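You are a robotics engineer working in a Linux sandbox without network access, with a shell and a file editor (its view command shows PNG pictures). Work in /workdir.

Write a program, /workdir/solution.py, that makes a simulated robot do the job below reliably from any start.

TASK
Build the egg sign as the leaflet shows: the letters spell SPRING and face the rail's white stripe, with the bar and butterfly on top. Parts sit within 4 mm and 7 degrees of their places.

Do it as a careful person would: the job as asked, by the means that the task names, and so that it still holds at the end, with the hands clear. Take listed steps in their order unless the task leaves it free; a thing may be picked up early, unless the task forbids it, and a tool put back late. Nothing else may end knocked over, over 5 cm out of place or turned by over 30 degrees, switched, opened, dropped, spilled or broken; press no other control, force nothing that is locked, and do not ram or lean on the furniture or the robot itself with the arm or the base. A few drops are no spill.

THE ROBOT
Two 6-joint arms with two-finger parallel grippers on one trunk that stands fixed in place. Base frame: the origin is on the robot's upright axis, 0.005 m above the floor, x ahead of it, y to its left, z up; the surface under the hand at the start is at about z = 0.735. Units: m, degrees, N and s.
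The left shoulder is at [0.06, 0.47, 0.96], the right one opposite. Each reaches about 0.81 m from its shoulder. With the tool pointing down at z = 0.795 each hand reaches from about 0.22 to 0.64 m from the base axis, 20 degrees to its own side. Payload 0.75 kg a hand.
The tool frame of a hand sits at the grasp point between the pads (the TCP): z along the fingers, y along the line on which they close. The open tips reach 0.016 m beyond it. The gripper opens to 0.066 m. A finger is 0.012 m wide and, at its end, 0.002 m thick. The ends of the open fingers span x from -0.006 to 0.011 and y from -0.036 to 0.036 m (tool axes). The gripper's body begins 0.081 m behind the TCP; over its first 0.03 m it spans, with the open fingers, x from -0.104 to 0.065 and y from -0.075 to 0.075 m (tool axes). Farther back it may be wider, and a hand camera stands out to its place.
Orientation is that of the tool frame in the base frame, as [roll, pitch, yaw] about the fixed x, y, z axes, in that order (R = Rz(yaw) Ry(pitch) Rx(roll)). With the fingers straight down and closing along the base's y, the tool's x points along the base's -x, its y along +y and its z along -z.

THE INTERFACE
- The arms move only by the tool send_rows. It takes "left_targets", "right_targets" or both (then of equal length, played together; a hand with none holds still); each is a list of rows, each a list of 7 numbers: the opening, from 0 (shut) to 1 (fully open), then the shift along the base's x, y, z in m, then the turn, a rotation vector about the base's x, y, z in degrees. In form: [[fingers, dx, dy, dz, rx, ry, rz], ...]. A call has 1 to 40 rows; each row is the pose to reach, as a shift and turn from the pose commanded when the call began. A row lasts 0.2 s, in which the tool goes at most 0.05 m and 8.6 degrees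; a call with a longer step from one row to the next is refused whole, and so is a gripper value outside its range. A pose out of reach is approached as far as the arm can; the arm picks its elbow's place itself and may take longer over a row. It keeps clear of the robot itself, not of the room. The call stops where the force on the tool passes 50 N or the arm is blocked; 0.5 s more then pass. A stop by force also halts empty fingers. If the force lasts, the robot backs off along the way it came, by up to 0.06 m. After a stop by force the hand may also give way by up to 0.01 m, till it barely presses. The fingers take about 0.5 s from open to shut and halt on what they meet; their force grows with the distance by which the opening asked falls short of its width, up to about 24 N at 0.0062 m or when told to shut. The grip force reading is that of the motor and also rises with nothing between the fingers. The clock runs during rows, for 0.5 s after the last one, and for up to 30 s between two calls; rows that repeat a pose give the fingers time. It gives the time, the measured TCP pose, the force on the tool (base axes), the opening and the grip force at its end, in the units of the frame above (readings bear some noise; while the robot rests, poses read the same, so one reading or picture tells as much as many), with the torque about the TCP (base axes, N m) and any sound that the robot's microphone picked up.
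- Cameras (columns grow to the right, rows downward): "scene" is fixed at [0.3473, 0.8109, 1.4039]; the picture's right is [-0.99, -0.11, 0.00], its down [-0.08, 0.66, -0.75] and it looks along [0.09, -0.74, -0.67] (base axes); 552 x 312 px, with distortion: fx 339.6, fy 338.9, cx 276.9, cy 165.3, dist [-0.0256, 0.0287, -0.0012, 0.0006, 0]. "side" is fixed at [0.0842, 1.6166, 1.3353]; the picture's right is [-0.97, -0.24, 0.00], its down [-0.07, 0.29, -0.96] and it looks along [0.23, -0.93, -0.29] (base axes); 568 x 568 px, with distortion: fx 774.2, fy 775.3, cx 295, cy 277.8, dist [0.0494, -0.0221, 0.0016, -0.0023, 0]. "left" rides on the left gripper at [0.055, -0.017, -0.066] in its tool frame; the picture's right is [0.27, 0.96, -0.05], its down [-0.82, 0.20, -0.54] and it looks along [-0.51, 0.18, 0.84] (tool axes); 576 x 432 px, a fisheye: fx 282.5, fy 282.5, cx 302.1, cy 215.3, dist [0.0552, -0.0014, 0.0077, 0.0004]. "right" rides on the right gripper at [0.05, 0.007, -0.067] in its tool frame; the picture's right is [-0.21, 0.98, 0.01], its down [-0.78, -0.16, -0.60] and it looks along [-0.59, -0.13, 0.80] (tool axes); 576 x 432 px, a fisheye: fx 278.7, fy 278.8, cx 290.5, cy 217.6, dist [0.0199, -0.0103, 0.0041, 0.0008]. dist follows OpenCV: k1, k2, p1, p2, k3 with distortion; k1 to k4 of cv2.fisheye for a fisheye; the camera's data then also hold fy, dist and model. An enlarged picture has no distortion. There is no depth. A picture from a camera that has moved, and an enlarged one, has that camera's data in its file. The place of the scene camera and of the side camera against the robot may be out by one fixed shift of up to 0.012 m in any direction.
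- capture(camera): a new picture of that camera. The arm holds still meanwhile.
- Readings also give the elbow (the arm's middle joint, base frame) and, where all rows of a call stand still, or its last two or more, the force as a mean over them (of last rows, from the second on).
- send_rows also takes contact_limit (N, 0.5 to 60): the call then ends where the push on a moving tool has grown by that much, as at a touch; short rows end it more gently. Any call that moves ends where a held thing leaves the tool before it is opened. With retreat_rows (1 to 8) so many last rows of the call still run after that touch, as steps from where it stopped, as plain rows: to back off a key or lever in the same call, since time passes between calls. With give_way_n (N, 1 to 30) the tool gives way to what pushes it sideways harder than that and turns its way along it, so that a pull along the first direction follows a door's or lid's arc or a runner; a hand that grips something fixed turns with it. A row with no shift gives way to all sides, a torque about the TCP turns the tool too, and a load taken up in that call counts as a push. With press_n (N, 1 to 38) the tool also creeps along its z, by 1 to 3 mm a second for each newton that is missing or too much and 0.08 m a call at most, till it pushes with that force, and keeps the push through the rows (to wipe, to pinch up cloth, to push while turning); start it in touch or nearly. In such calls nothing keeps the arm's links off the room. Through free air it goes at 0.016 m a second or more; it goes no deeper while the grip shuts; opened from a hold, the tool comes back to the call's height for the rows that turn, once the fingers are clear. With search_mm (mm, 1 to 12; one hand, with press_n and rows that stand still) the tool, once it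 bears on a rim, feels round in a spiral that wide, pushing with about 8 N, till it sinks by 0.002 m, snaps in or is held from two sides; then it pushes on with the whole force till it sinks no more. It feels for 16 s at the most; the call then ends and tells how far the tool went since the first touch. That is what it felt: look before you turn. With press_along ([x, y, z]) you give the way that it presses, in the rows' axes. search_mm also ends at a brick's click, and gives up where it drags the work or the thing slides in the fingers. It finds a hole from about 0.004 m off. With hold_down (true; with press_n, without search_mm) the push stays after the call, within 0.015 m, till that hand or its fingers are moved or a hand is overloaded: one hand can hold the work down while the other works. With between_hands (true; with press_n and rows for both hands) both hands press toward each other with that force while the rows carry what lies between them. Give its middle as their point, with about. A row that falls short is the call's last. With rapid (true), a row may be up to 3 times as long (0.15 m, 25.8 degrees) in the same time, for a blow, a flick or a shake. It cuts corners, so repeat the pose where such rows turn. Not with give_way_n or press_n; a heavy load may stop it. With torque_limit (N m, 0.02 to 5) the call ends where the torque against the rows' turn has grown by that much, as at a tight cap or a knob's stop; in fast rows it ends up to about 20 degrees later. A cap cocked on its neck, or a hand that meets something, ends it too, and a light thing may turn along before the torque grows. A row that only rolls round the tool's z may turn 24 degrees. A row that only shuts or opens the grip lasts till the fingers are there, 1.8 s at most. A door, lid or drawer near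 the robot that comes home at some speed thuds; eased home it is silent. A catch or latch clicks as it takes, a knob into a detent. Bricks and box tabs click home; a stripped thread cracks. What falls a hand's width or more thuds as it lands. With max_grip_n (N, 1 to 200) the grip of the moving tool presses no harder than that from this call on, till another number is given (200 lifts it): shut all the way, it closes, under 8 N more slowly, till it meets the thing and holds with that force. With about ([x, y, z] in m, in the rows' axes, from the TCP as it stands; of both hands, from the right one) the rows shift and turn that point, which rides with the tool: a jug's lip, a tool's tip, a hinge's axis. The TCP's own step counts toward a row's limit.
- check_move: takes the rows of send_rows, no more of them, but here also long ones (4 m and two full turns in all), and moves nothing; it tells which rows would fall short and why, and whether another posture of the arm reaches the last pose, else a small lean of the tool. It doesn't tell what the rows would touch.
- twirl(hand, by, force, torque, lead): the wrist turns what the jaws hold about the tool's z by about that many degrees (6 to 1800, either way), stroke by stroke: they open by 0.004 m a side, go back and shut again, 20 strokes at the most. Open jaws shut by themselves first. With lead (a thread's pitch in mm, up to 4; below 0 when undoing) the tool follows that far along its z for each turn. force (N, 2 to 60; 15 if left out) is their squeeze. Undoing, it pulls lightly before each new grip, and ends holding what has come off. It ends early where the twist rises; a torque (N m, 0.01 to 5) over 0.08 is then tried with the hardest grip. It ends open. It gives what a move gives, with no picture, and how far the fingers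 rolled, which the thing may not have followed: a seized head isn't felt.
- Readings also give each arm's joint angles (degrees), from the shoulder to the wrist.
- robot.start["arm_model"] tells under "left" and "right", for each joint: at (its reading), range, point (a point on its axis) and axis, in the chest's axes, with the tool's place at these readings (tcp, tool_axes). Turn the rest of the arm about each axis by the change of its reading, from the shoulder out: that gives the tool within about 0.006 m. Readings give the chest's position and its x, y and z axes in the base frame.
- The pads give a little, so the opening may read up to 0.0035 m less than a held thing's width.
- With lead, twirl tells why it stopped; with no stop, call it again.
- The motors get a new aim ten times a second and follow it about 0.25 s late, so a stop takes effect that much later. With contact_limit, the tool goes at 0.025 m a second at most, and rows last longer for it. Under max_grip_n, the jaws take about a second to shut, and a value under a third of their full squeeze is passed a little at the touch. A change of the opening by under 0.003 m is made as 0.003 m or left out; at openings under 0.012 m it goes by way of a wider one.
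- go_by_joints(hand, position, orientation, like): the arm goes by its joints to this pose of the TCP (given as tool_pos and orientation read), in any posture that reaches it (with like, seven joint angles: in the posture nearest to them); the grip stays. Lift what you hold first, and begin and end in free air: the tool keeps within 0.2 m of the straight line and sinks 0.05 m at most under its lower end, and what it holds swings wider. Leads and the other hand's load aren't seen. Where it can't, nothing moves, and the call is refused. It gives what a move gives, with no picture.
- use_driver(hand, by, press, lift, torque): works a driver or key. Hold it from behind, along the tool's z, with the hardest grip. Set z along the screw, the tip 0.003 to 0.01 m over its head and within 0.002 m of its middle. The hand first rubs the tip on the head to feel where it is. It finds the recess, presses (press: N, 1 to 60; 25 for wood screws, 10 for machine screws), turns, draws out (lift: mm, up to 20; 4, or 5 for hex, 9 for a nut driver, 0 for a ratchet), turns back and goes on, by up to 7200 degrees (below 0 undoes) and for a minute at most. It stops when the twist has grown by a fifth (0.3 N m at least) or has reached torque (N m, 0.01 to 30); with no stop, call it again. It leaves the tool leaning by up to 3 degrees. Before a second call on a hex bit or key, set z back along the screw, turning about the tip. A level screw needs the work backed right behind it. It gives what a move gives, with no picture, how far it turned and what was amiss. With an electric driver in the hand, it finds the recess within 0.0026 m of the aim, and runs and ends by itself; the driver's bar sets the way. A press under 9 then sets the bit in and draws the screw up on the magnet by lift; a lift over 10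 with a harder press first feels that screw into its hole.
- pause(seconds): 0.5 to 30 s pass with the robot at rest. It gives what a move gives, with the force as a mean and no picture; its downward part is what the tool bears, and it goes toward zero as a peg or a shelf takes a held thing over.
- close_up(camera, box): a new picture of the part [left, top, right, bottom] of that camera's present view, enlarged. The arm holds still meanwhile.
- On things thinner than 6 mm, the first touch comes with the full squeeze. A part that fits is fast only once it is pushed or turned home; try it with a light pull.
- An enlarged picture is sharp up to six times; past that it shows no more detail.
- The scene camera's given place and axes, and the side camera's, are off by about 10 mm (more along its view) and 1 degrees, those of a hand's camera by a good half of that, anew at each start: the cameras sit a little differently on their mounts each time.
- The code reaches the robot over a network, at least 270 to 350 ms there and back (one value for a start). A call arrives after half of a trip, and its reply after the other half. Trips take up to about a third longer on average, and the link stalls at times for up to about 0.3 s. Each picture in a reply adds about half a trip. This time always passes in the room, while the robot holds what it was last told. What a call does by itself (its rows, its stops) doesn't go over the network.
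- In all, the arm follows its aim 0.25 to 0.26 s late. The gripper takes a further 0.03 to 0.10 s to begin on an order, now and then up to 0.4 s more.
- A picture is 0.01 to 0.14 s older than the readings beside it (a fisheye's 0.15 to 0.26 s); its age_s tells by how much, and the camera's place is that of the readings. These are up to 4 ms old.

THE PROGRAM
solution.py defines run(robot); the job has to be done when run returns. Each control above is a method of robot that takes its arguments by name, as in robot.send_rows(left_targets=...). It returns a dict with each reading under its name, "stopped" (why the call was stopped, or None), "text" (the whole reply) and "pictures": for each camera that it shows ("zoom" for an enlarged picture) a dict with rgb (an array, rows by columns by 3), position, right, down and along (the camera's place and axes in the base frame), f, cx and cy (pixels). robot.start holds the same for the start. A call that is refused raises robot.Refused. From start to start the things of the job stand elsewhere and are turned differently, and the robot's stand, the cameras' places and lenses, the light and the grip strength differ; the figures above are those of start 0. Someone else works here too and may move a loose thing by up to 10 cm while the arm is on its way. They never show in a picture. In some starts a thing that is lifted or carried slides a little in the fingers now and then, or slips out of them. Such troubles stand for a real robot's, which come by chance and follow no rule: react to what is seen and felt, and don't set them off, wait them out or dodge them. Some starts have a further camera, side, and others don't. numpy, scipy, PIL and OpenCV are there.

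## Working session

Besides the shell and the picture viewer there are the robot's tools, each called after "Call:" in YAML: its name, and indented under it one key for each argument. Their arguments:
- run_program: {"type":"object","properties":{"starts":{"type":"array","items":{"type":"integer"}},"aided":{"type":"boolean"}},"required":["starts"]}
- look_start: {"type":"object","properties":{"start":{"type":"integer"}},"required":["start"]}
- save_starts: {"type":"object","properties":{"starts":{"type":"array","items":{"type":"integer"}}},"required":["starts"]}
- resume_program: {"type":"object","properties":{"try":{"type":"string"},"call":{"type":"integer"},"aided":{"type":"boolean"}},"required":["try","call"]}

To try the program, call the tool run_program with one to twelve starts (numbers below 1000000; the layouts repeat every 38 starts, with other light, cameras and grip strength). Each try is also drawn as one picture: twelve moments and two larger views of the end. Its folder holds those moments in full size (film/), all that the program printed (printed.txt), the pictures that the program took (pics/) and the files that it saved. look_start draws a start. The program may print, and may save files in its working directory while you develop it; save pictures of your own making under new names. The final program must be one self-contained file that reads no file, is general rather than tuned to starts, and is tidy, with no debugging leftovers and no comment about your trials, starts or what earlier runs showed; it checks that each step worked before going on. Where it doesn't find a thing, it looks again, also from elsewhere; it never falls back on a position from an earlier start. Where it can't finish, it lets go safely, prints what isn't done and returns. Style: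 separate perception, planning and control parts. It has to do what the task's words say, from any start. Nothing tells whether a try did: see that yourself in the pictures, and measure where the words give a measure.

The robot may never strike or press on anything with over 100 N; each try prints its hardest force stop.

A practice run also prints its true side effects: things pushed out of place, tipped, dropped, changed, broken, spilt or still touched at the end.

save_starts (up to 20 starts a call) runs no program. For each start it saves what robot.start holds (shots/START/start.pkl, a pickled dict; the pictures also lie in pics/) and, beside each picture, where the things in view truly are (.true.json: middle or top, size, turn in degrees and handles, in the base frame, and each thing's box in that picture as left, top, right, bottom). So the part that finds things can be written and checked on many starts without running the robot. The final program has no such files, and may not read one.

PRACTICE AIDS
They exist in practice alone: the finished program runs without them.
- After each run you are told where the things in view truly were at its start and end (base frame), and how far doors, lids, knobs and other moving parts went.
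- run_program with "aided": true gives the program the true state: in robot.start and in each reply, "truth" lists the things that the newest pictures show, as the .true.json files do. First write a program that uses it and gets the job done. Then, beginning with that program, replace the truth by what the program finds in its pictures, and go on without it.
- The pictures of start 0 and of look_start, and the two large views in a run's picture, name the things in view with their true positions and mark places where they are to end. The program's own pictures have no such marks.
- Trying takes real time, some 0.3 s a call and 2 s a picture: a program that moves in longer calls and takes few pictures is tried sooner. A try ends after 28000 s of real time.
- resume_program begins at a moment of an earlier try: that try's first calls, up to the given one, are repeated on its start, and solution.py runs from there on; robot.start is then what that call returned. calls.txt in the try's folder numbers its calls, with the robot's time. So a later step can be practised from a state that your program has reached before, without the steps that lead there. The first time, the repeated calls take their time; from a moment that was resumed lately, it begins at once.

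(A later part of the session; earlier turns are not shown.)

```bash
cd /workdir && ls && wc -l src/*.py dev/*.py && ls runs 2>/dev/null | tail -30; df -h . | tail -1
```

```text
dev
pics
runs
shots
solution.py
src
start0
   136 src/a_head.py
   344 src/b_shapes.py
   335 src/c_control.py
   355 src/d_fit.py
   349 src/e_see.py
   189 src/f_room.py
   383 src/g_plan.py
   402 src/h_task.py
   129 dev/bundle.py
    40 dev/ds.py
    30 dev/dv.py
     9 dev/ed.py
    16 dev/main1.py
    11 dev/main2.py
    14 dev/mont.py
     5 dev/mv.py
   104 dev/rec.py
     3 dev/replay.py
    24 dev/rp.py
    22 dev/t1.py
    15 dev/t10.py
    16 dev/t11.py
    12 dev/t12.py
     5 dev/t13.py
    13 dev/t14.py
     9 dev/t15.py
    11 dev/t16.py
    12 dev/t17.py
    29 dev/t2.py
    17 dev/t3.py
    12 dev/t4.py
    10 dev/t5.py
    18 dev/t6.py
    15 dev/t7.py
    29 dev/t8.py
    12 dev/t9.py
    15 dev/tab.py
    25 dev/top.py
    25 dev/tw.py
     3 dev/v1.py
    10 dev/v2.py
     6 dev/v3.py
     7 dev/v4.py
    10 dev/v5.py
    16 dev/v6.py
    13 dev/v7.py
    69 dev/xl.py
  3334 total
019_start29
019_start5
019_start8
020_start5
021_start22
021_start29
021_start30
021_start37
021_start41
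021_start79
022_start30
022_start33
022_start37
022_start41
022_start6
/dev/vda        252G  9.7G   72G  12% /
```

```bash
cd /workdir && cat src/h_task.py
```

```text
# ====================================================================== task

# Where a hand looks over the table, for the left one: x, y, height over the table, heading and lean in degrees.
LOOKOUTS = [(0.28, 0.12, 0.39, -15, 2), (0.30, 0.30, 0.40, 0, 4), (0.48, 0.42, 0.37, -80, 8), (0.42, 0.17, 0.35, 70, 0)]
MORE_LOOKOUTS = [(0.42, 0.35, 0.42, 0, 18), (0.40, 0.12, 0.39, -15, 20), (0.32, 0.55, 0.40, 0, 8),
                 (0.26, 0.15, 0.38, 0, -8)]
PARKING = (0.26, 0.46, 0.38, 0, 0)
MOST_SURVEYS = 3
MOST_ACTIONS = 24


def around(centre, half):
    return centre + box(*[(-half, half)] * 3)


class Builder:
    def __init__(self, robot):
        self.troubles = (Trouble, robot.Refused)
        self.arms = left, right = [Arm(robot, side) for side in ('left', 'right')]
        left.other, right.other = right, left
        self.world = self.eyes = self.room = self.planner = None
        self.steps, self.missing, self.unchecked = [], [], set()

    # ---- getting about

    def lookout(self, arm, x, y, height, heading, lean):
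        return shift(x, y * arm.sign, self.world.height + height) @ tool_down(heading * arm.sign * DEG, lean * DEG)

    def park(self, arm):
        goal = self.lookout(arm, *PARKING)
        if norm(goal[:3, 3] - arm.tool.position) > 0.05:
            arm.glide(self.room.route(arm, goal)[0])

    def travel(self, arm, goal):
        waypoints, lack = self.room.route(arm, goal)
        if lack > 3 * MM and arm.other.held is None:
            self.park(arm.other)
            waypoints, lack = self.room.route(arm, goal)
        log('lack', lack=lack / MM) if lack > 3 * MM else None
        if lack > 15 * MM:
            raise Trouble('the %s arm has no clear way' % arm.side)
        arm.glide(waypoints)
        if not arm.command_known:
            arm.synchronise()

    def stand_by(self, arm):
        """Takes a held part out of the way, over the table on the arm's own side."""
        shoulder = arm.kinematics.shoulder
        outward = min((body.position - shoulder for body in self.world.bases), key=norm)[:2]
        place = shoulder[:2] + unit(outward) * min(norm(outward), 0.5)
        self.travel(arm, shift(*place, self.world.height + 0.24) @ tool_down(np.arctan2(*outward[::-1])))

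    def make_way(self, arm, tools):
        centres, radii = arm_balls(arm, np.array(tools), self.room.balls(arm))
        if arm.other.held is None and self.room.arm_gaps(centres, radii, arm.other, [arm.other.tool.pose]).min() < 0.02:
            self.park(arm.other)

    def free_arms(self, point):
        """The empty hands, the one nearer to the point first."""
        return sorted((arm for arm in self.arms if arm.held is None), key=lambda arm: norm(point - arm.kinematics.shoulder))

    # ---- looking

    def find_rail(self):
        for lookout, arm in itertools.product(LOOKOUTS + MORE_LOOKOUTS, self.arms):
            self.travel(arm, self.lookout(arm, *lookout))
            if self.eyes.calibrate(self.eyes.picture(arm)):
                return arm
            self.park(arm)
        raise Trouble('the rail cannot be found')

    def calibrate(self, arm):
        """Looks at the whole rail from three sides, which tells the errors of the arm's joints."""
        rail = self.world.rail
        outward = unit((rail.position - arm.kinematics.shoulder) * (1, 1, 0))
        good = 0
        for bearing in (0, 70, -70, -35, 35, 0):
            self.watch(arm, carry(rail.drawing, RAIL_TOP * (1.2, 2, 1)), about_z(bearing * DEG) @ outward - 1.5 * Z)
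            good += self.eyes.calibrate(self.eyes.picture(arm))
            log('calibrate', good=good, errors=(arm.errors.state[:6] / DEG).round(1))
            if good == 3:
                return
        raise Trouble('the views of the %s camera do not agree' % arm.side)

    def find_kit(self, views):
        """Tells whether all of the kit is now known."""
        world, eyes = self.world, self.eyes
        stock = {world.letter_board: (world.eggs, EGG_SEATS),
                 world.spindle_board: (world.spindles + [world.butterfly], SPINDLE_SEATS + [BUTTERFLY_SEAT])}
        for board, (parts, places) in stock.items():
            if board not in world.known and eyes.find(board, views) and not eyes.stock(board, parts, places, views):
                eyes.forget(board)
        for body in world.known:
            eyes.learn_paint(body, views)
        world.bar.paints = world.rail.paints
        return all(board in world.known for board in stock) and eyes.find(world.bar, views, 0.5)

    def survey(self):
        """Starts afresh: calibrates the arms and finds the kit."""
        self.world = world = World()
        self.eyes = Eyes(self.arms, world)
        self.room = Room(world, self.arms)
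        self.planner = Planner(world, self.room, self.arms)
        for arm in sorted(self.arms, key=lambda arm: -abs(arm.tool.position[1])):
            arm.synchronise()
            self.park(arm)
        first = self.find_rail()
        views = []
        for lookouts in (LOOKOUTS, MORE_LOOKOUTS):
            for arm in (first, first.other):
                self.park(arm.other)
                if lookouts is LOOKOUTS:
                    self.calibrate(arm)
                for lookout in lookouts:
                    self.travel(arm, self.lookout(arm, *lookout))
                    views += self.look([arm], [])
            if self.find_kit(views):
                self.room.mark_out(views)
                self.steps, self.unchecked = leaflet_steps(world), set(world.two_sided)
                return
        raise Trouble('the kit cannot be found')

    def watch(self, arm, points, direction, other_tools=()):
        """Brings a hand's camera to where it sees the points, about along the direction or against it."""
        goal = self.room.viewpoint(arm, points, lambda sights, distances: 1 - np.abs(sights @ unit(direction)) + distances,
                                   other_tools)
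        if goal is None:
            self.park(arm)
        else:
            self.travel(arm, goal)

    def look(self, arms, wanted, *close_ups):
        views = self.eyes.pictures(arms, close_ups)
        lost = self.eyes.update(views, wanted)
        log('look', lost=[body.name for body in lost], views=views, known=self.world.known)
        if lost:
            self.missing += [body for body in lost if all(body is not arm.held for arm in self.arms)]
            raise Trouble('lost sight of the ' + lost[0].name)
        return views

    def search(self, body):
        """Looks for a thing round the place where it was, then over the whole table."""
        world, eyes = self.world, self.eyes
        centre = np.r_[body.position[:2], world.height + 0.03]
        if body not in world.bases:
            eyes.forget(body)
            self.unchecked |= {body} & world.two_sided
        arms = self.free_arms(centre)
        if arms[0].other.held is not None:
            self.stand_by(arms[0].other)
        else:
            self.park(arms[0].other)
        outward = unit((centre - arms[0].kinematics.shoulder) * (1, 1, 0))
        region = centre + box((-0.1, 0, 0.1), (-0.1, 0, 0.1), [0])
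        moves = [functools.partial(self.watch, arms[0], region, outward + side * np.cross(Z, outward) - 2 * Z)
                 for side in (-1, 1)]
        moves += [functools.partial(self.travel, arm, self.lookout(arm, *lookout))
                  for lookouts in (LOOKOUTS, MORE_LOOKOUTS) for arm in arms for lookout in lookouts]
        views = []
        for move in moves:
            move()
            views = views[-2:] + eyes.pictures(move.args[:1])
            eyes.update(views[-1:], [])
            if len(views) > 1 and eyes.find(body, views, 0.5 if body is world.bar else 0.72):
                self.missing = [other for other in self.missing if other is not body]
                return
        raise Trouble('the %s cannot be found' % body.name)

    def check_sides(self, part):
        """Finds on which face an egg has its letter, or the bar its slot; so too for the eggs near it."""
        bar = part is self.world.bar
        arm = self.free_arms(part.position)[0]
        parts = [part] + [egg for egg in self.world.eggs if egg in self.unchecked and egg is not part
                          and part.carrier is not None and egg.carrier is part.carrier]

        def face(body):
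            return carry(body.drawing, box((-30, 0, 30), [0], [0]) if bar else box((-12, 12), [0], (10, 38)))

        views = []
        if bar:
            for side in (-1, 1):
                length = carry(part.drawing, box(np.linspace(-190, 190, 5), [0], [0]))
                self.watch(arm, length, side * np.cross(Z, part.pose[:3, 0]) - Z)
                views += self.look([arm], [], *(around(part.point(x), 0.04) for x in (-HOLE_X, 0, HOLE_X)))
            if not self.eyes.find_lie(part, views):
                self.missing.append(part)
                raise Trouble('the bar is not where it seemed')
        else:
            self.watch(arm, np.vstack([face(body) for body in parts + [part] * 6]), part.pose[:3, 1])
            views += self.look([arm], [part], np.vstack([body.corners for body in parts]))
        self.unchecked -= {body for body in parts if self.eyes.correct_side(body, views)}

    # ---- handling

    def grip(self, body, hold):
        arm, grasp = hold.arm, hold.grasp

        def goal(short=0.0):
            return hold.tool(body.pose) @ shift(z=-short)

        planned = goal()
        self.make_way(arm, [goal(), goal(0.1)])
        self.travel(arm, goal(0.06))
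        arm.set_fingers(grasp.opening)
        self.look([arm], [body])
        if (np.abs(difference(goal(), planned)) > spreads(20, 15)).any():
            raise Trouble('the %s has moved' % body.name)
        arm.move_straight(goal(0.032))
        self.look([arm], [body], around(carry(goal(), PAD), 0.025))
        arm.settle(goal(0.030), PAD, 1.5, 1.5, 2)
        arm.move_straight(goal(0.012), speed=0.2)
        arm.settle(goal(0.012), PAD, 1.2, 1.2, 2)
        arm.move_straight(goal(), speed=0.15, free=False)
        arm.settle(goal(), PAD, 1.5, 1.5, 2)
        log('grip', arm=arm, miss=arm.miss(goal(), PAD))
        arm.set_fingers(0)
        log('shut', arm=arm, width=grasp.width)
        if abs(arm.opening + 0.7 * MM - grasp.width) > 3.5 * MM:
            self.eyes.belief.doubt(body, sliding(3, 3))
            self.let_go(arm, grasp.opening)
            raise Trouble('the fingers missed the %s' % body.name)

    def let_go(self, arm, opening):
        arm.relax()
        arm.set_fingers(opening)
        arm.held = None
        arm.move_straight(arm.tool.pose @ shift(z=-0.055), speed=0.4)
        arm.set_fingers(FULL_OPENING)

    def note_held(self, part, hold):
        self.eyes.place(part, hold.arm.tool.pose @ inverse(hold.grasp.pose), hold.arm.tool, spreads(1.5, 2))
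        hold.arm.held = part

    def slide_rail(self, hold, goal):
        arm, rail = hold.arm, self.world.rail
        self.grip(rail, hold)
        tools = [hold.tool(between(rail.pose, goal, share)) for share in np.linspace(0.1, 1, 10)]
        try:
            self.make_way(arm, tools)
            arm.move_straight(*tools, speed=0.25, free=False)
            log('slid', arm=arm, miss=arm.miss(tools[-1], PAD))
        finally:
            end = arm.tool.pose @ inverse(hold.grasp.pose)
            self.eyes.place(rail, flat_pose(*end[:2, 3], yaw_of(end), self.world.height), self.world.table, sliding(4, 3))
            self.let_go(arm, hold.grasp.opening)
        arm.move_straight(arm.tool.pose @ shift(z=-0.07), speed=0.6)
        self.look([arm], [rail])

    def drag(self, part, arm, tool, pull):
        """Presses the shut fingers on a lying part and draws it along."""
        log('== drag ' + part.name, side=arm.side, pull=pull)
        self.make_way(arm, [tool, shift(*pull) @ tool])
        self.travel(arm, shift(z=0.03) @ tool @ shift(z=-0.05))
        was = part.pose
        self.look([arm], [part])
        tool = part.pose @ inverse(was) @ tool
        arm.set_fingers(0)
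        self.missing.append(part)
        arm.move_straight(shift(z=0.03) @ tool, shift(z=-3 * MM) @ tool, speed=0.15, free=False)
        arm.move_straight(shift(*(pull - 3 * MM * Z)) @ tool, speed=0.15, free=False)
        log('dragged', arm=arm)
        arm.move_straight(shift(z=0.06) @ arm.tool.pose, speed=0.2, free=False)
        arm.set_fingers(FULL_OPENING)

    def take(self, step, hold):
        arm, part = hold.arm, step.part
        log('== take ' + part.name, side=arm.side, cost=hold.cost, grasp=step.grasps.index(hold.grasp))
        self.grip(part, hold)
        self.eyes.jostle(part)
        self.note_held(part, hold)
        start = arm.tool.pose
        arm.move_straight(shift(z=step.depth + 6 * MM) @ start, speed=0.12, free=False)
        arm.move_straight(shift(z=step.depth + 6 * MM) @ start @ shift(z=-0.045), speed=0.4)
        log('lifted', arm=arm)

    def hand_over(self, part, hold):
        giver = hold.arm.other
        log('== hand over ' + part.name, cost=hold.cost)
        goal = self.planner.meeting(part, hold) @ inverse(part.state)
        self.make_way(giver, [goal])
        self.travel(giver, goal)
        self.eyes.loosen(part, 2, 5)
        self.eyes.belief.doubt(part, spreads(2, 1))
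        self.grip(part, hold)
        self.note_held(part, hold)
        self.let_go(giver, giver.opening + 16 * MM)

    def put(self, step, hold):
        arm, part = hold.arm, step.part

        def goal(height=0.0):
            return step.seat.pose @ shift(z=height) @ hold.spin @ inverse(part.state)

        def tip():
            return carry(part.state, step.tips.mean(0))

        def mouths():
            return carry(step.seat.pose, step.tips + Z * step.depth)

        def look(mm, degrees):
            if arm.held is not None:
                self.eyes.loosen(part, mm, degrees)
            whole = part.corners[:len(part.corners) * (len(step.tips) == 1)]
            views = self.look(self.arms, [part, step.seat.body], *(np.vstack([whole, around(mouth, 0.015)]) for mouth in mouths()))
            log('  tips', at=(step.errors()[0] / MM).round(1).tolist(), angle=step.errors()[1] / DEG)
            return views

        def has_entered():
            offsets = step.errors()[0]
            return offsets[:, 2].max() < step.depth - 2.5 * MM and norm(offsets[:, :2]).max() < 4 * MM

        log('== put ' + part.name, cost=hold.cost, home=step in self.steps)
        planned = goal()
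        self.make_way(arm, [goal(), goal(0.12)])
        self.travel(arm, goal(step.depth + 0.012) @ shift(z=-0.03))
        spots = np.vstack([mouth + box((-0.006, 0.006), (-0.006, 0.006), (1 * MM, 0.02)) for mouth in mouths()])
        self.watch(arm.other, spots, goal()[:3, 1], [goal(), goal(0.1)])
        views = look(2, 5)
        if part in self.world.two_sided and self.eyes.correct_side(part, views) < 0:
            raise Trouble('the %s is held the wrong way round' % part.name)
        if (np.abs(difference(goal(), planned)) > spreads(20, 12)).any():
            raise Trouble('the %s or its seat has moved' % part.name)
        for _ in range(6):
            arm.move_straight(goal(step.depth + 5 * MM))
            look(0.5, 1.5)
            arm.settle(goal(step.depth + 3 * MM), tip(), (1.5, 1.5, 2.5), 1.2, 2)
            arm.wiggle(goal(step.depth - 6 * MM), tip(), step.search)
            self.eyes.jostle(step.seat.body)
            log('enter', arm=arm, miss=arm.miss(goal(step.depth), tip()))
            if has_entered():
                look(0.5, 3)
                if has_entered():
                    break
            arm.move_straight(shift(z=step.depth + 5 * MM - step.errors()[0][:, 2].min()) @ arm.tool.pose, speed=0.2, free=False)
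        else:
            raise Trouble('the %s did not find its way in' % part.name)
        for _ in range(3):
            arm.wiggle(goal(-3 * MM), tip(), 0.6 * MM, 10)
            self.eyes.jostle(step.seat.body)
            log('home', arm=arm, miss=arm.miss(goal(), tip()))
            look(1, 2)
            if step.errors()[0][:, 2].max() < 1.5 * MM:
                break
        self.eyes.place(part, step.seat.pose @ hold.spin, step.seat, IN_SEAT + spreads((0, 0, 1), 0))
        self.let_go(arm, hold.grasp.opening)
        self.eyes.jostle(step.seat.body)
        look(0, 0)

    # ---- the job

    def advance(self, steps):
        """Does the next thing that the first of these steps needs."""
        holder = next((arm for arm in self.arms if arm.held is not None), None)
        step = steps[0] if holder is None else next(step for step in self.steps if step.part is holder.held)
        if self.missing:
            return self.search(self.missing[0])
        if holder is None and step.part in self.unchecked:
            return self.check_sides(step.part)
        slide = self.planner.slide(steps) if holder is None else None
        if slide:
            log('== slide', side=slide[0].arm.side, miss=difference(slide[1], self.world.rail.pose))
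            return self.slide_rail(*slide)
        if holder is None:
            hold = self.planner.first_hold(step)
            drag = hold.cost >= UNWORKABLE and step.part.carrier is None and self.planner.drag(step)
            return self.drag(step.part, *drag) if drag else self.take(step, hold)
        leg, hold = self.planner.next_hold(step, holder)
        return self.put(leg, hold) if hold.arm is holder else self.hand_over(step.part, hold)

    def regroup(self):
        """After a trouble: notes a part that has left the fingers, and opens the empty hands."""
        for arm in self.arms:
            if arm.held is not None:
                arm.set_fingers(0)
                if arm.opening < 3 * MM:
                    arm.held.put(arm.held.pose)
                    self.eyes.forget(arm.held)
                    self.missing.append(arm.held)
                    arm.held = None
            if arm.held is None and arm.fingers < 1:
                arm.set_fingers(FULL_OPENING)

    def build(self):
        actions = collections.Counter()
        while True:
            left = [step for step in self.steps if not step.done]
            log('state', builder=self) if self.steps else None
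            if self.steps and not left:
                break
            task = left[0].part.name if left else 'survey'
            actions[task] += 1
            if actions[task] > (MOST_ACTIONS if left else MOST_SURVEYS):
                raise Trouble('gave up on the ' + task)
            try:
                self.advance(left) if left else self.survey()
            except self.troubles as trouble:
                log('TROUBLE ' + str(trouble))
                self.regroup()
        for arm in self.arms:
            self.park(arm)
```

```bash
cd /workdir && cat src/a_head.py src/b_shapes.py
```

```text
"""Builds the egg sign: six letter eggs and two spindles in the rail, then the bar and the butterfly.

The file has five parts:
  geometry    poses and the shapes of the kit and of the hand
  control     the arms: kinematics, friction compensation, moves
  perception  fits the shapes to the edges in the pictures, which also calibrates the arms
  planning    grasps, viewpoints and where to slide the work so that it can be reached
  task        the steps of the leaflet, each one checked by looking
Lengths are in metres and angles in radians.
"""
import collections
import functools
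import itertools
from dataclasses import dataclass, replace

import cv2
import numpy as np
from scipy import ndimage
from scipy.optimize import linear_sum_assignment
from scipy.spatial import ConvexHull
from scipy.spatial.distance import cdist
from scipy.spatial.transform import Rotation

MM = 0.001
DEG = np.pi / 180
X, Y, Z = np.eye(3)


class Trouble(Exception):
    """A step did not work."""


# ====================================================================== geometry: poses

def pose(rotation=None, position=(0, 0, 0)):
    result = np.eye(4)
    if rotation is not None:
        result[:3, :3] = rotation
    result[:3, 3] = position
    return result


def shift(x=0.0, y=0.0, z=0.0):
    return pose(None, (x, y, z))


def turn(vector):
    return pose(cv2.Rodrigues(np.array(vector, float))[0])


def flat_pose(x, y, yaw, z=0.0):
    return shift(x, y, z) @ turn(Z * yaw)


def from_twist(twist):
    return pose(cv2.Rodrigues(np.array(twist[3:], float))[0], twist[:3])


def inverse(T):
    return np.linalg.inv(T)


def carry(T, points):
    return np.asarray(points, float) @ T[:3, :3].T + T[:3, 3]


def rotation_vector(R):
    return Rotation.from_matrix(R[..., :3, :3]).as_rotvec()


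def difference(goal, now):
    """The shift and the turn, in the outer axes, that lead from one pose to the other."""
    return np.r_[goal[:3, 3] - now[:3, 3], rotation_vector(goal[:3, :3] @ now[:3, :3].T)]


def moved(T, step):
    return pose(turn(step[3:])[:3, :3] @ T[:3, :3], T[:3, 3] + step[:3])


def between(start, end, fraction):
    return moved(start, difference(end, start) * fraction)


def yaw_of(T):
    return np.arctan2(T[1, 0], T[0, 0])


def wrap(angle):
    return (angle + np.pi) % (2 * np.pi) - np.pi


def norm(vectors):
    return np.linalg.norm(vectors, axis=-1)


def unit(vectors):
    vectors = np.asarray(vectors, float)
    return vectors / np.maximum(norm(vectors), 1e-12)[..., None]


def spreads(mm, degrees):
    return np.r_[np.ones(3) * mm * MM, np.ones(3) * degrees * DEG]


class Numbers:
    """An array that perception may adjust."""

    def __init__(self, values):
        self.state = np.array(values, float)

    def step_from(self, state, step):
        self.state = state + step


class Frame:
    """A pose that perception may adjust. Its state is relative to the parent on which it rides."""

    def __init__(self, state=None, parent=None):
        self.state = np.eye(4) if state is None else state
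        self.parent = parent

    @property
    def pose(self):
        return self.state if self.parent is None else self.parent.pose @ self.state

    @property
    def position(self):
        return self.pose[:3, 3]

    def put(self, T, parent=None):
        self.parent = parent
        self.state = T if parent is None else inverse(parent.pose) @ T

    def step_from(self, state, step):
        self.state = state @ from_twist(step)


# ====================================================================== geometry: shapes
# The kit is drawn in millimetres at its nominal size; its true scale is measured at each start.
# An upright part has its origin in the middle of the shoulder on which it stands. The rail's
# stripe and an egg's letter lie toward -y.

WORD = 'SPRING'
RAIL_SIZE = np.array([340.0, 75.0, 26.0])
SLOT_XS = (np.arange(6) - 2.5) * 47.0
SLOT_SIZE = (17.2, 8.2)
HOLE_X = 156.0
HOLE_RADIUS = 4.5
STRIPE = (0.0, -31.0, 320.0, 4.2)
BAR_SIZE = np.array([336.0, 24.0, 14.0])
BAR_SLOT_SIZE = (11.0, 8.0)
SPINDLE_HEIGHT = 88.0
PEG = 20.0
PLATE = 8.0
LETTER_BOARD_SIZE = (220.0, 270.0)
RIDGE_YS = (-70.0, 50.0)
RIDGE_SIZE = (210.0, 30.0, 25.0)
EGG_SEATS = [(x, y, RIDGE_SIZE[2]) for y in RIDGE_YS for x in (-74.0, 0.0, 74.0)]
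SPINDLE_BOARD_SIZE = (140.0, 350.0)
SPINDLE_SEATS = [(35.0, -110.0, 31.0), (35.0, -20.0, 31.0)]
BUTTERFLY_SEAT = (35.0, 80.0, 31.0)


def rectangle(x, y, length, width):
    return np.array([(-1, -1), (1, -1), (1, 1), (-1, 1)]) * (length / 2, width / 2) + (x, y)


def ellipse(x, y, a, b=None, slant=0.0, corners=20):
    t = np.arange(corners) * 2 * np.pi / corners
    points = np.c_[a * np.cos(t), (b or a) * np.sin(t)]
    return points @ turn(Z * slant)[:2, :2].T + (x, y)


def level(outline, z):
    return np.insert(outline, 2, z, axis=1)


def upright(outline, y):
    return np.insert(outline, 1, y, axis=1)


def prism(outline, bottom, top):
    return np.r_[level(outline, bottom), level(outline, top)]


def slab(outline, thickness):
    return np.r_[upright(outline, -thickness / 2), upright(outline, thickness / 2)]


def box(xs, ys, zs):
    return np.array(list(itertools.product(xs, ys, zs)), float)


def tab(length, width, depth, chamfer=1.0):
    return np.r_[prism(rectangle(0, 0, length, width), chamfer - depth, 0),
                 level(rectangle(0, 0, length - 2 * chamfer, width - 2 * chamfer), -depth)]


class Shape:
    """Convex pieces, balls and marks, which together tell what edges a camera sees.
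    `strip` is a narrow strip of paint along x, as its y and width; seen from afar its edges blur away."""

    def __init__(self):
        self.pieces = []
        self.balls = []
        self.lines = []
        self.strip = None
        self._table = None

    def add_piece(self, corners, paint, foot=True):
        """Without a paint the piece only hides things; without a foot its lowest edges are left out."""
        corners = np.asarray(corners, float)
        hull = ConvexHull(corners)
        middle = (corners.min(0) + corners.max(0)) / 2
        self.pieces.append((np.unique(hull.equations.round(5), axis=0), middle,
                            norm(corners - middle).max(), corners[hull.vertices]))
        if paint is None:
            return
        for face, neighbours in enumerate(hull.neighbors):
            for opposite, other in enumerate(neighbours):
                first, second = hull.equations[[face, other], :3]
                a, b = corners[np.delete(hull.simplices[face], opposite)]
                at_foot = max(a[2], b[2]) < corners[:, 2].min() + 1e-6
                if other < face or first @ second > 0.99999 or (at_foot and not foot):
                    continue
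                self.lines.append((a, b, first, second, unit(first + second), False, 0, paint))

    def add_ball(self, centre, radius, paint):
        self.balls.append((np.array(centre, float), radius, paint))

    def add_mark(self, outline, normal, ground, shade):
        """A hole (shade -1) or a light patch (shade +1) in a face whose paint is `ground`."""
        for a, b in zip(outline, np.roll(outline, -1, axis=0)):
            inward = unit(outline.mean(0) - (a + b) / 2)
            self.lines.append((a, b, normal, normal, inward, True, shade, ground))

    @property
    def paint(self):
        return self.lines[0][-1]

    def corners(self):
        return np.vstack([piece[3] for piece in self.pieces])

    def core(self):
        """Points well inside the shape, at which its paint shows."""
        low, high = self.corners.min(0), self.corners.max(0)
        points = np.random.default_rng(0).uniform(np.r_[low[:2], max(low[2], 0)], high, (4000, 3))
        return points[self.clearance(points) < -3][:60]

    def edges(self, eye, spacing):
        """Points on the edges that face the eye: place, direction, side away from the paint, shade, paint and
        worth. Points on a long edge are worth less, as they still agree when the shape has slid along it."""
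        if self._table is None:
            self._table = [np.array(column) for column in zip(*self.lines)]
        a, b, first, second, away, marked, shade, paint = self._table
        sight = unit(eye - (a + b) / 2)
        facing = np.c_[(sight * first).sum(1), (sight * second).sum(1)]
        shown = (facing.prod(1) < 0) | (marked & (facing.min(1) > 0.15))
        if self.strip is not None:
            y, width = self.strip
            shown &= (np.abs((a + b)[:, 1] / 2 - y) > 0.6 * width) | (width * facing.max(1) > 0.8 * spacing * norm(eye))
        angle = norm(unit(a - eye) - unit(b - eye))
        counts = np.diff(np.floor(np.r_[0, np.cumsum(shown * angle / spacing)] + 0.5)).astype(int)
        counts = np.where(counts > 12, 12 + (counts - 12) // 3, counts)
        line = np.repeat(np.arange(len(a)), counts)
        along = (np.arange(len(line)) - (np.cumsum(counts) - counts)[line] + 1) / (counts[line] + 1)
        found = [(a[line] + (b - a)[line] * along[:, None], unit(b - a)[line], away[line], shade[line], paint[line],
                  np.where(norm(b - a) > 300, 0.4, 1.0)[line])]
        for centre, radius, ball_paint in self.balls:
            distance = max(norm(eye - centre), 1.01 * radius)
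            axis = unit(eye - centre)
            count = int(np.clip(2 * np.pi * radius / distance / spacing, 8, 40))
            t = np.arange(count)[:, None] * 2 * np.pi / count
            across = unit(np.cross(axis, Z + 0.01 * X))
            out = np.cos(t) * across + np.sin(t) * np.cross(axis, across)
            rim = centre + axis * radius ** 2 / distance + out * radius * np.sqrt(1 - (radius / distance) ** 2)
            found.append((rim, np.cross(axis, out), out, np.zeros(count, int), np.full(count, ball_paint), np.ones(count)))
        return [np.concatenate(column) for column in zip(*found)]

    def hides(self, eye, points, margin):
        """Which points lie behind or in the shape, grown by the margin."""
        rays = points - eye
        lengths = np.maximum((rays ** 2).sum(1), 1e-12)

        def passes(centre, radius):
            nearest = np.clip(rays @ (centre - eye) / lengths, 0, 1)
            return norm(eye + rays * nearest[:, None] - centre) < radius + margin

        hidden = np.zeros(len(points), bool)
        for centre, radius, _ in self.balls:
            hidden |= passes(centre, radius)
        for planes, middle, radius, _ in self.pieces:
            near = np.flatnonzero(passes(middle, radius) & ~hidden)
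            if len(near):
                slope = rays[near] @ planes[:, :3].T
                slope[np.abs(slope) < 1e-12] = 1e-12
                meets = (margin - planes[:, 3] - planes[:, :3] @ eye) / slope
                enter = np.where(slope < 0, meets, 0).max(1)
                leave = np.where(slope > 0, meets, 1).min(1)
                hidden[near] = np.maximum(enter, 0) < np.minimum(leave, 1)
        return hidden

    def clearance(self, points):
        """About how far each point lies outside the shape."""
        gaps = [(points @ planes[:, :3].T + planes[:, 3]).max(-1) for planes, *_ in self.pieces]
        gaps += [norm(points - centre) - radius for centre, radius, _ in self.balls]
        return np.min(gaps, axis=0)


def rail_shape():
    shape = Shape()
    top = RAIL_SIZE[2]
    shape.add_piece(prism(rectangle(0, 0, *RAIL_SIZE[:2]), 0, top), 'brown', foot=False)
    for x in SLOT_XS:
        shape.add_mark(level(rectangle(x, 0, *SLOT_SIZE), top), Z, 'brown', -1)
    for x in (-HOLE_X, HOLE_X):
        shape.add_mark(level(ellipse(x, 0, HOLE_RADIUS), top), Z, 'brown', -1)
    shape.add_mark(level(rectangle(*STRIPE), top + 0.7), Z, 'brown', 1)
    strip = (RAIL_SIZE[1] - STRIPE[3]) / 2 + STRIPE[1]
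    shape.strip = (strip - RAIL_SIZE[1]) / 2, strip
    return shape


def bar_shape():
    shape = Shape()
    half = BAR_SIZE[2] / 2
    shape.add_piece(prism(rectangle(0, 0, *BAR_SIZE[:2]), -half, half), 'brown')
    for side, x in itertools.product((-1, 1), (-HOLE_X, HOLE_X)):
        shape.add_mark(level(ellipse(x, 0, HOLE_RADIUS), side * half), side * Z, 'brown', -1)
    shape.add_mark(level(rectangle(0, 0, *BAR_SLOT_SIZE), half), Z, 'brown', -1)
    return shape


def letter_board_shape():
    shape = Shape()
    shape.add_piece(prism(rectangle(0, 0, *LETTER_BOARD_SIZE), 0, PLATE), 'pine')
    for y in RIDGE_YS:
        shape.add_piece(prism(rectangle(0, y, *RIDGE_SIZE[:2]), PLATE, RIDGE_SIZE[2]), None)
    return shape


def spindle_board_shape():
    shape = Shape()
    shape.add_piece(prism(rectangle(0, 0, *SPINDLE_BOARD_SIZE), 0, PLATE), 'pine')
    for (x, y, z), width in zip(SPINDLE_SEATS + [BUTTERFLY_SEAT], (40, 40, 34)):
        shape.add_piece(prism(rectangle(x, y, 40, width), PLATE, z), None)
    for y in (-100, 100):
        shape.add_piece(prism(rectangle(-36, y, 40, 10), PLATE, 2 * PLATE), None)
    return shape


def egg_shape(paint):
    shape = Shape()
    first = np.arcsin(-25.5 / 29.7)
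    t = np.linspace(first, np.pi - first, 33)
    shape.add_piece(slab(np.c_[21 * np.cos(t) * (1 - 0.165 * np.sin(t)), 25.5 + 29.7 * np.sin(t)], 8.3), paint)
    shape.add_piece(tab(16, 7, 14), 'peg')
    return shape


def spindle_shape():
    shape = Shape()
    top = SPINDLE_HEIGHT
    for bottom in (0, top - 14):
        shape.add_piece(prism(ellipse(0, 0, 8), bottom, bottom + 14), 'white')
    for bead in range(4):
        shape.add_ball((0, 0, top / 2 + (bead - 1.5) * 14.8), 8.4, 'white')
    peg, tip = ellipse(0, 0, 4.0, corners=16), ellipse(0, 0, 2.4, corners=16)
    shape.add_piece(np.r_[prism(peg, 2 - PEG, 0), level(tip, -PEG)], 'peg')
    shape.add_piece(np.r_[prism(peg, top, top + PEG - 2), level(tip, top + PEG)], 'peg')
    return shape


def butterfly_shape():
    shape = Shape()
    for side in (-1, 1):
        shape.add_piece(slab(ellipse(side * 15, 31.3, 12, 17, -side * 33 * DEG, 28), 7.7), 'pink')
        shape.add_piece(slab(ellipse(side * 13, 12.5, 9), 7.7), 'pink')
        for face in (-1, 1):
            shape.add_mark(upright(ellipse(side * 17, 34, 4.6, 6.5), face * 3.9), face * Y, 'pink', 0)
    shape.add_piece(slab(rectangle(0, 18, 14, 36), 8), None)
    shape.add_piece(tab(10, 7, 10), 'peg')
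    return shape


# The hand is drawn in its tool frame. A finger's sections are (z, least x, most x, inner y, outer y).
PAD = np.array([3, 0, 8]) * MM
FINGERTIP = np.array([3.7, 0, 16]) * MM
FINGER_END = [(16.0, -1.3, 8.7, 0.0, 1.6), (-15.0, -12.4, 14.8, 3.0, 15.5)]
FINGER_ROOT = [(-15.0, -12.4, 14.8, 3.0, 15.5), (-42.0, -26.0, 29.0, 5.0, 29.0), (-56.0, -29.0, 31.0, 5.0, 32.0),
               (-81.0, -24.0, 24.0, 5.0, 30.0)]


def finger_shape(side):
    shape = Shape()
    for sections, paint in ((FINGER_END, 'black'), (FINGER_ROOT, None)):
        corners = [box((x0, x1), (side * y0, side * y1), [z]) for z, x0, x1, y0, y1 in sections]
        shape.add_piece(np.vstack(corners), paint, foot=False)
    return shape


def palm_shape():
    shape = Shape()
    shape.add_piece(box((-30, 30), (-75, 75), (-125, -81)), None)
    shape.add_piece(box((-104, 65), (-25, 25), (-150, -81)), None)
    shape.add_piece(prism(ellipse(0, 0, 48, corners=8), -245, -120), None)
    return shape


def link_shape():
    shape = Shape()
    shape.add_piece(prism(ellipse(0, 0, 50, corners=8), -40, 320), None)
    return shape


def camera_shape():
    shape = Shape()
    shape.add_piece(box((-11, 11), (-11, 11), (-24, -2)), None)
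    return shape


def trunk_shape(shoulders):
    """The beam and the two sockets on which the arms stand, with the margin that the robot keeps round them."""
    shape = Shape()
    for shoulder in shoulders:
        shape.add_piece(shoulder + box((-120, 125), (-120, 120), (-200, 60)), None)
    shape.add_piece(np.vstack([shoulder + box((-200, 175), (-150, 150), (-400, -125)) for shoulder in shoulders]), None)
    return shape


TRUE_SIZE = Numbers([1.0])


class Body(Frame):
    def __init__(self, name, shape, scale=TRUE_SIZE, state=None, parent=None):
        super().__init__(state, parent)
        self.name, self.shape, self.scale = name, shape, scale
        self.paints = {}

    @property
    def carrier(self):
        """The body in whose seat this one stands."""
        return self.parent.body if isinstance(self.parent, Seat) else None

    def rides_on(self, body):
        return self is body or (self.carrier is not None and self.carrier.rides_on(body))

    @property
    def mm(self):
        """The length of one millimetre of the drawing."""
        return self.scale.state[0] * MM

    @property
    def drawing(self):
        """Carries points of the drawing into the base frame."""
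        return self.pose * [self.mm, self.mm, self.mm, 1]

    def point(self, x=0.0, y=0.0, z=0.0):
        return carry(self.drawing, (x, y, z))

    @property
    def corners(self):
        return carry(self.drawing, self.shape.corners)

    def clearance(self, points):
        return self.shape.clearance(carry(inverse(self.drawing), points)) * self.mm


class Seat:
    """A place on a body at which a part can stand."""

    def __init__(self, body, place):
        self.body, self.place = body, np.array(place, float)

    @property
    def pose(self):
        return self.body.pose @ shift(*(self.place * self.body.mm))
```

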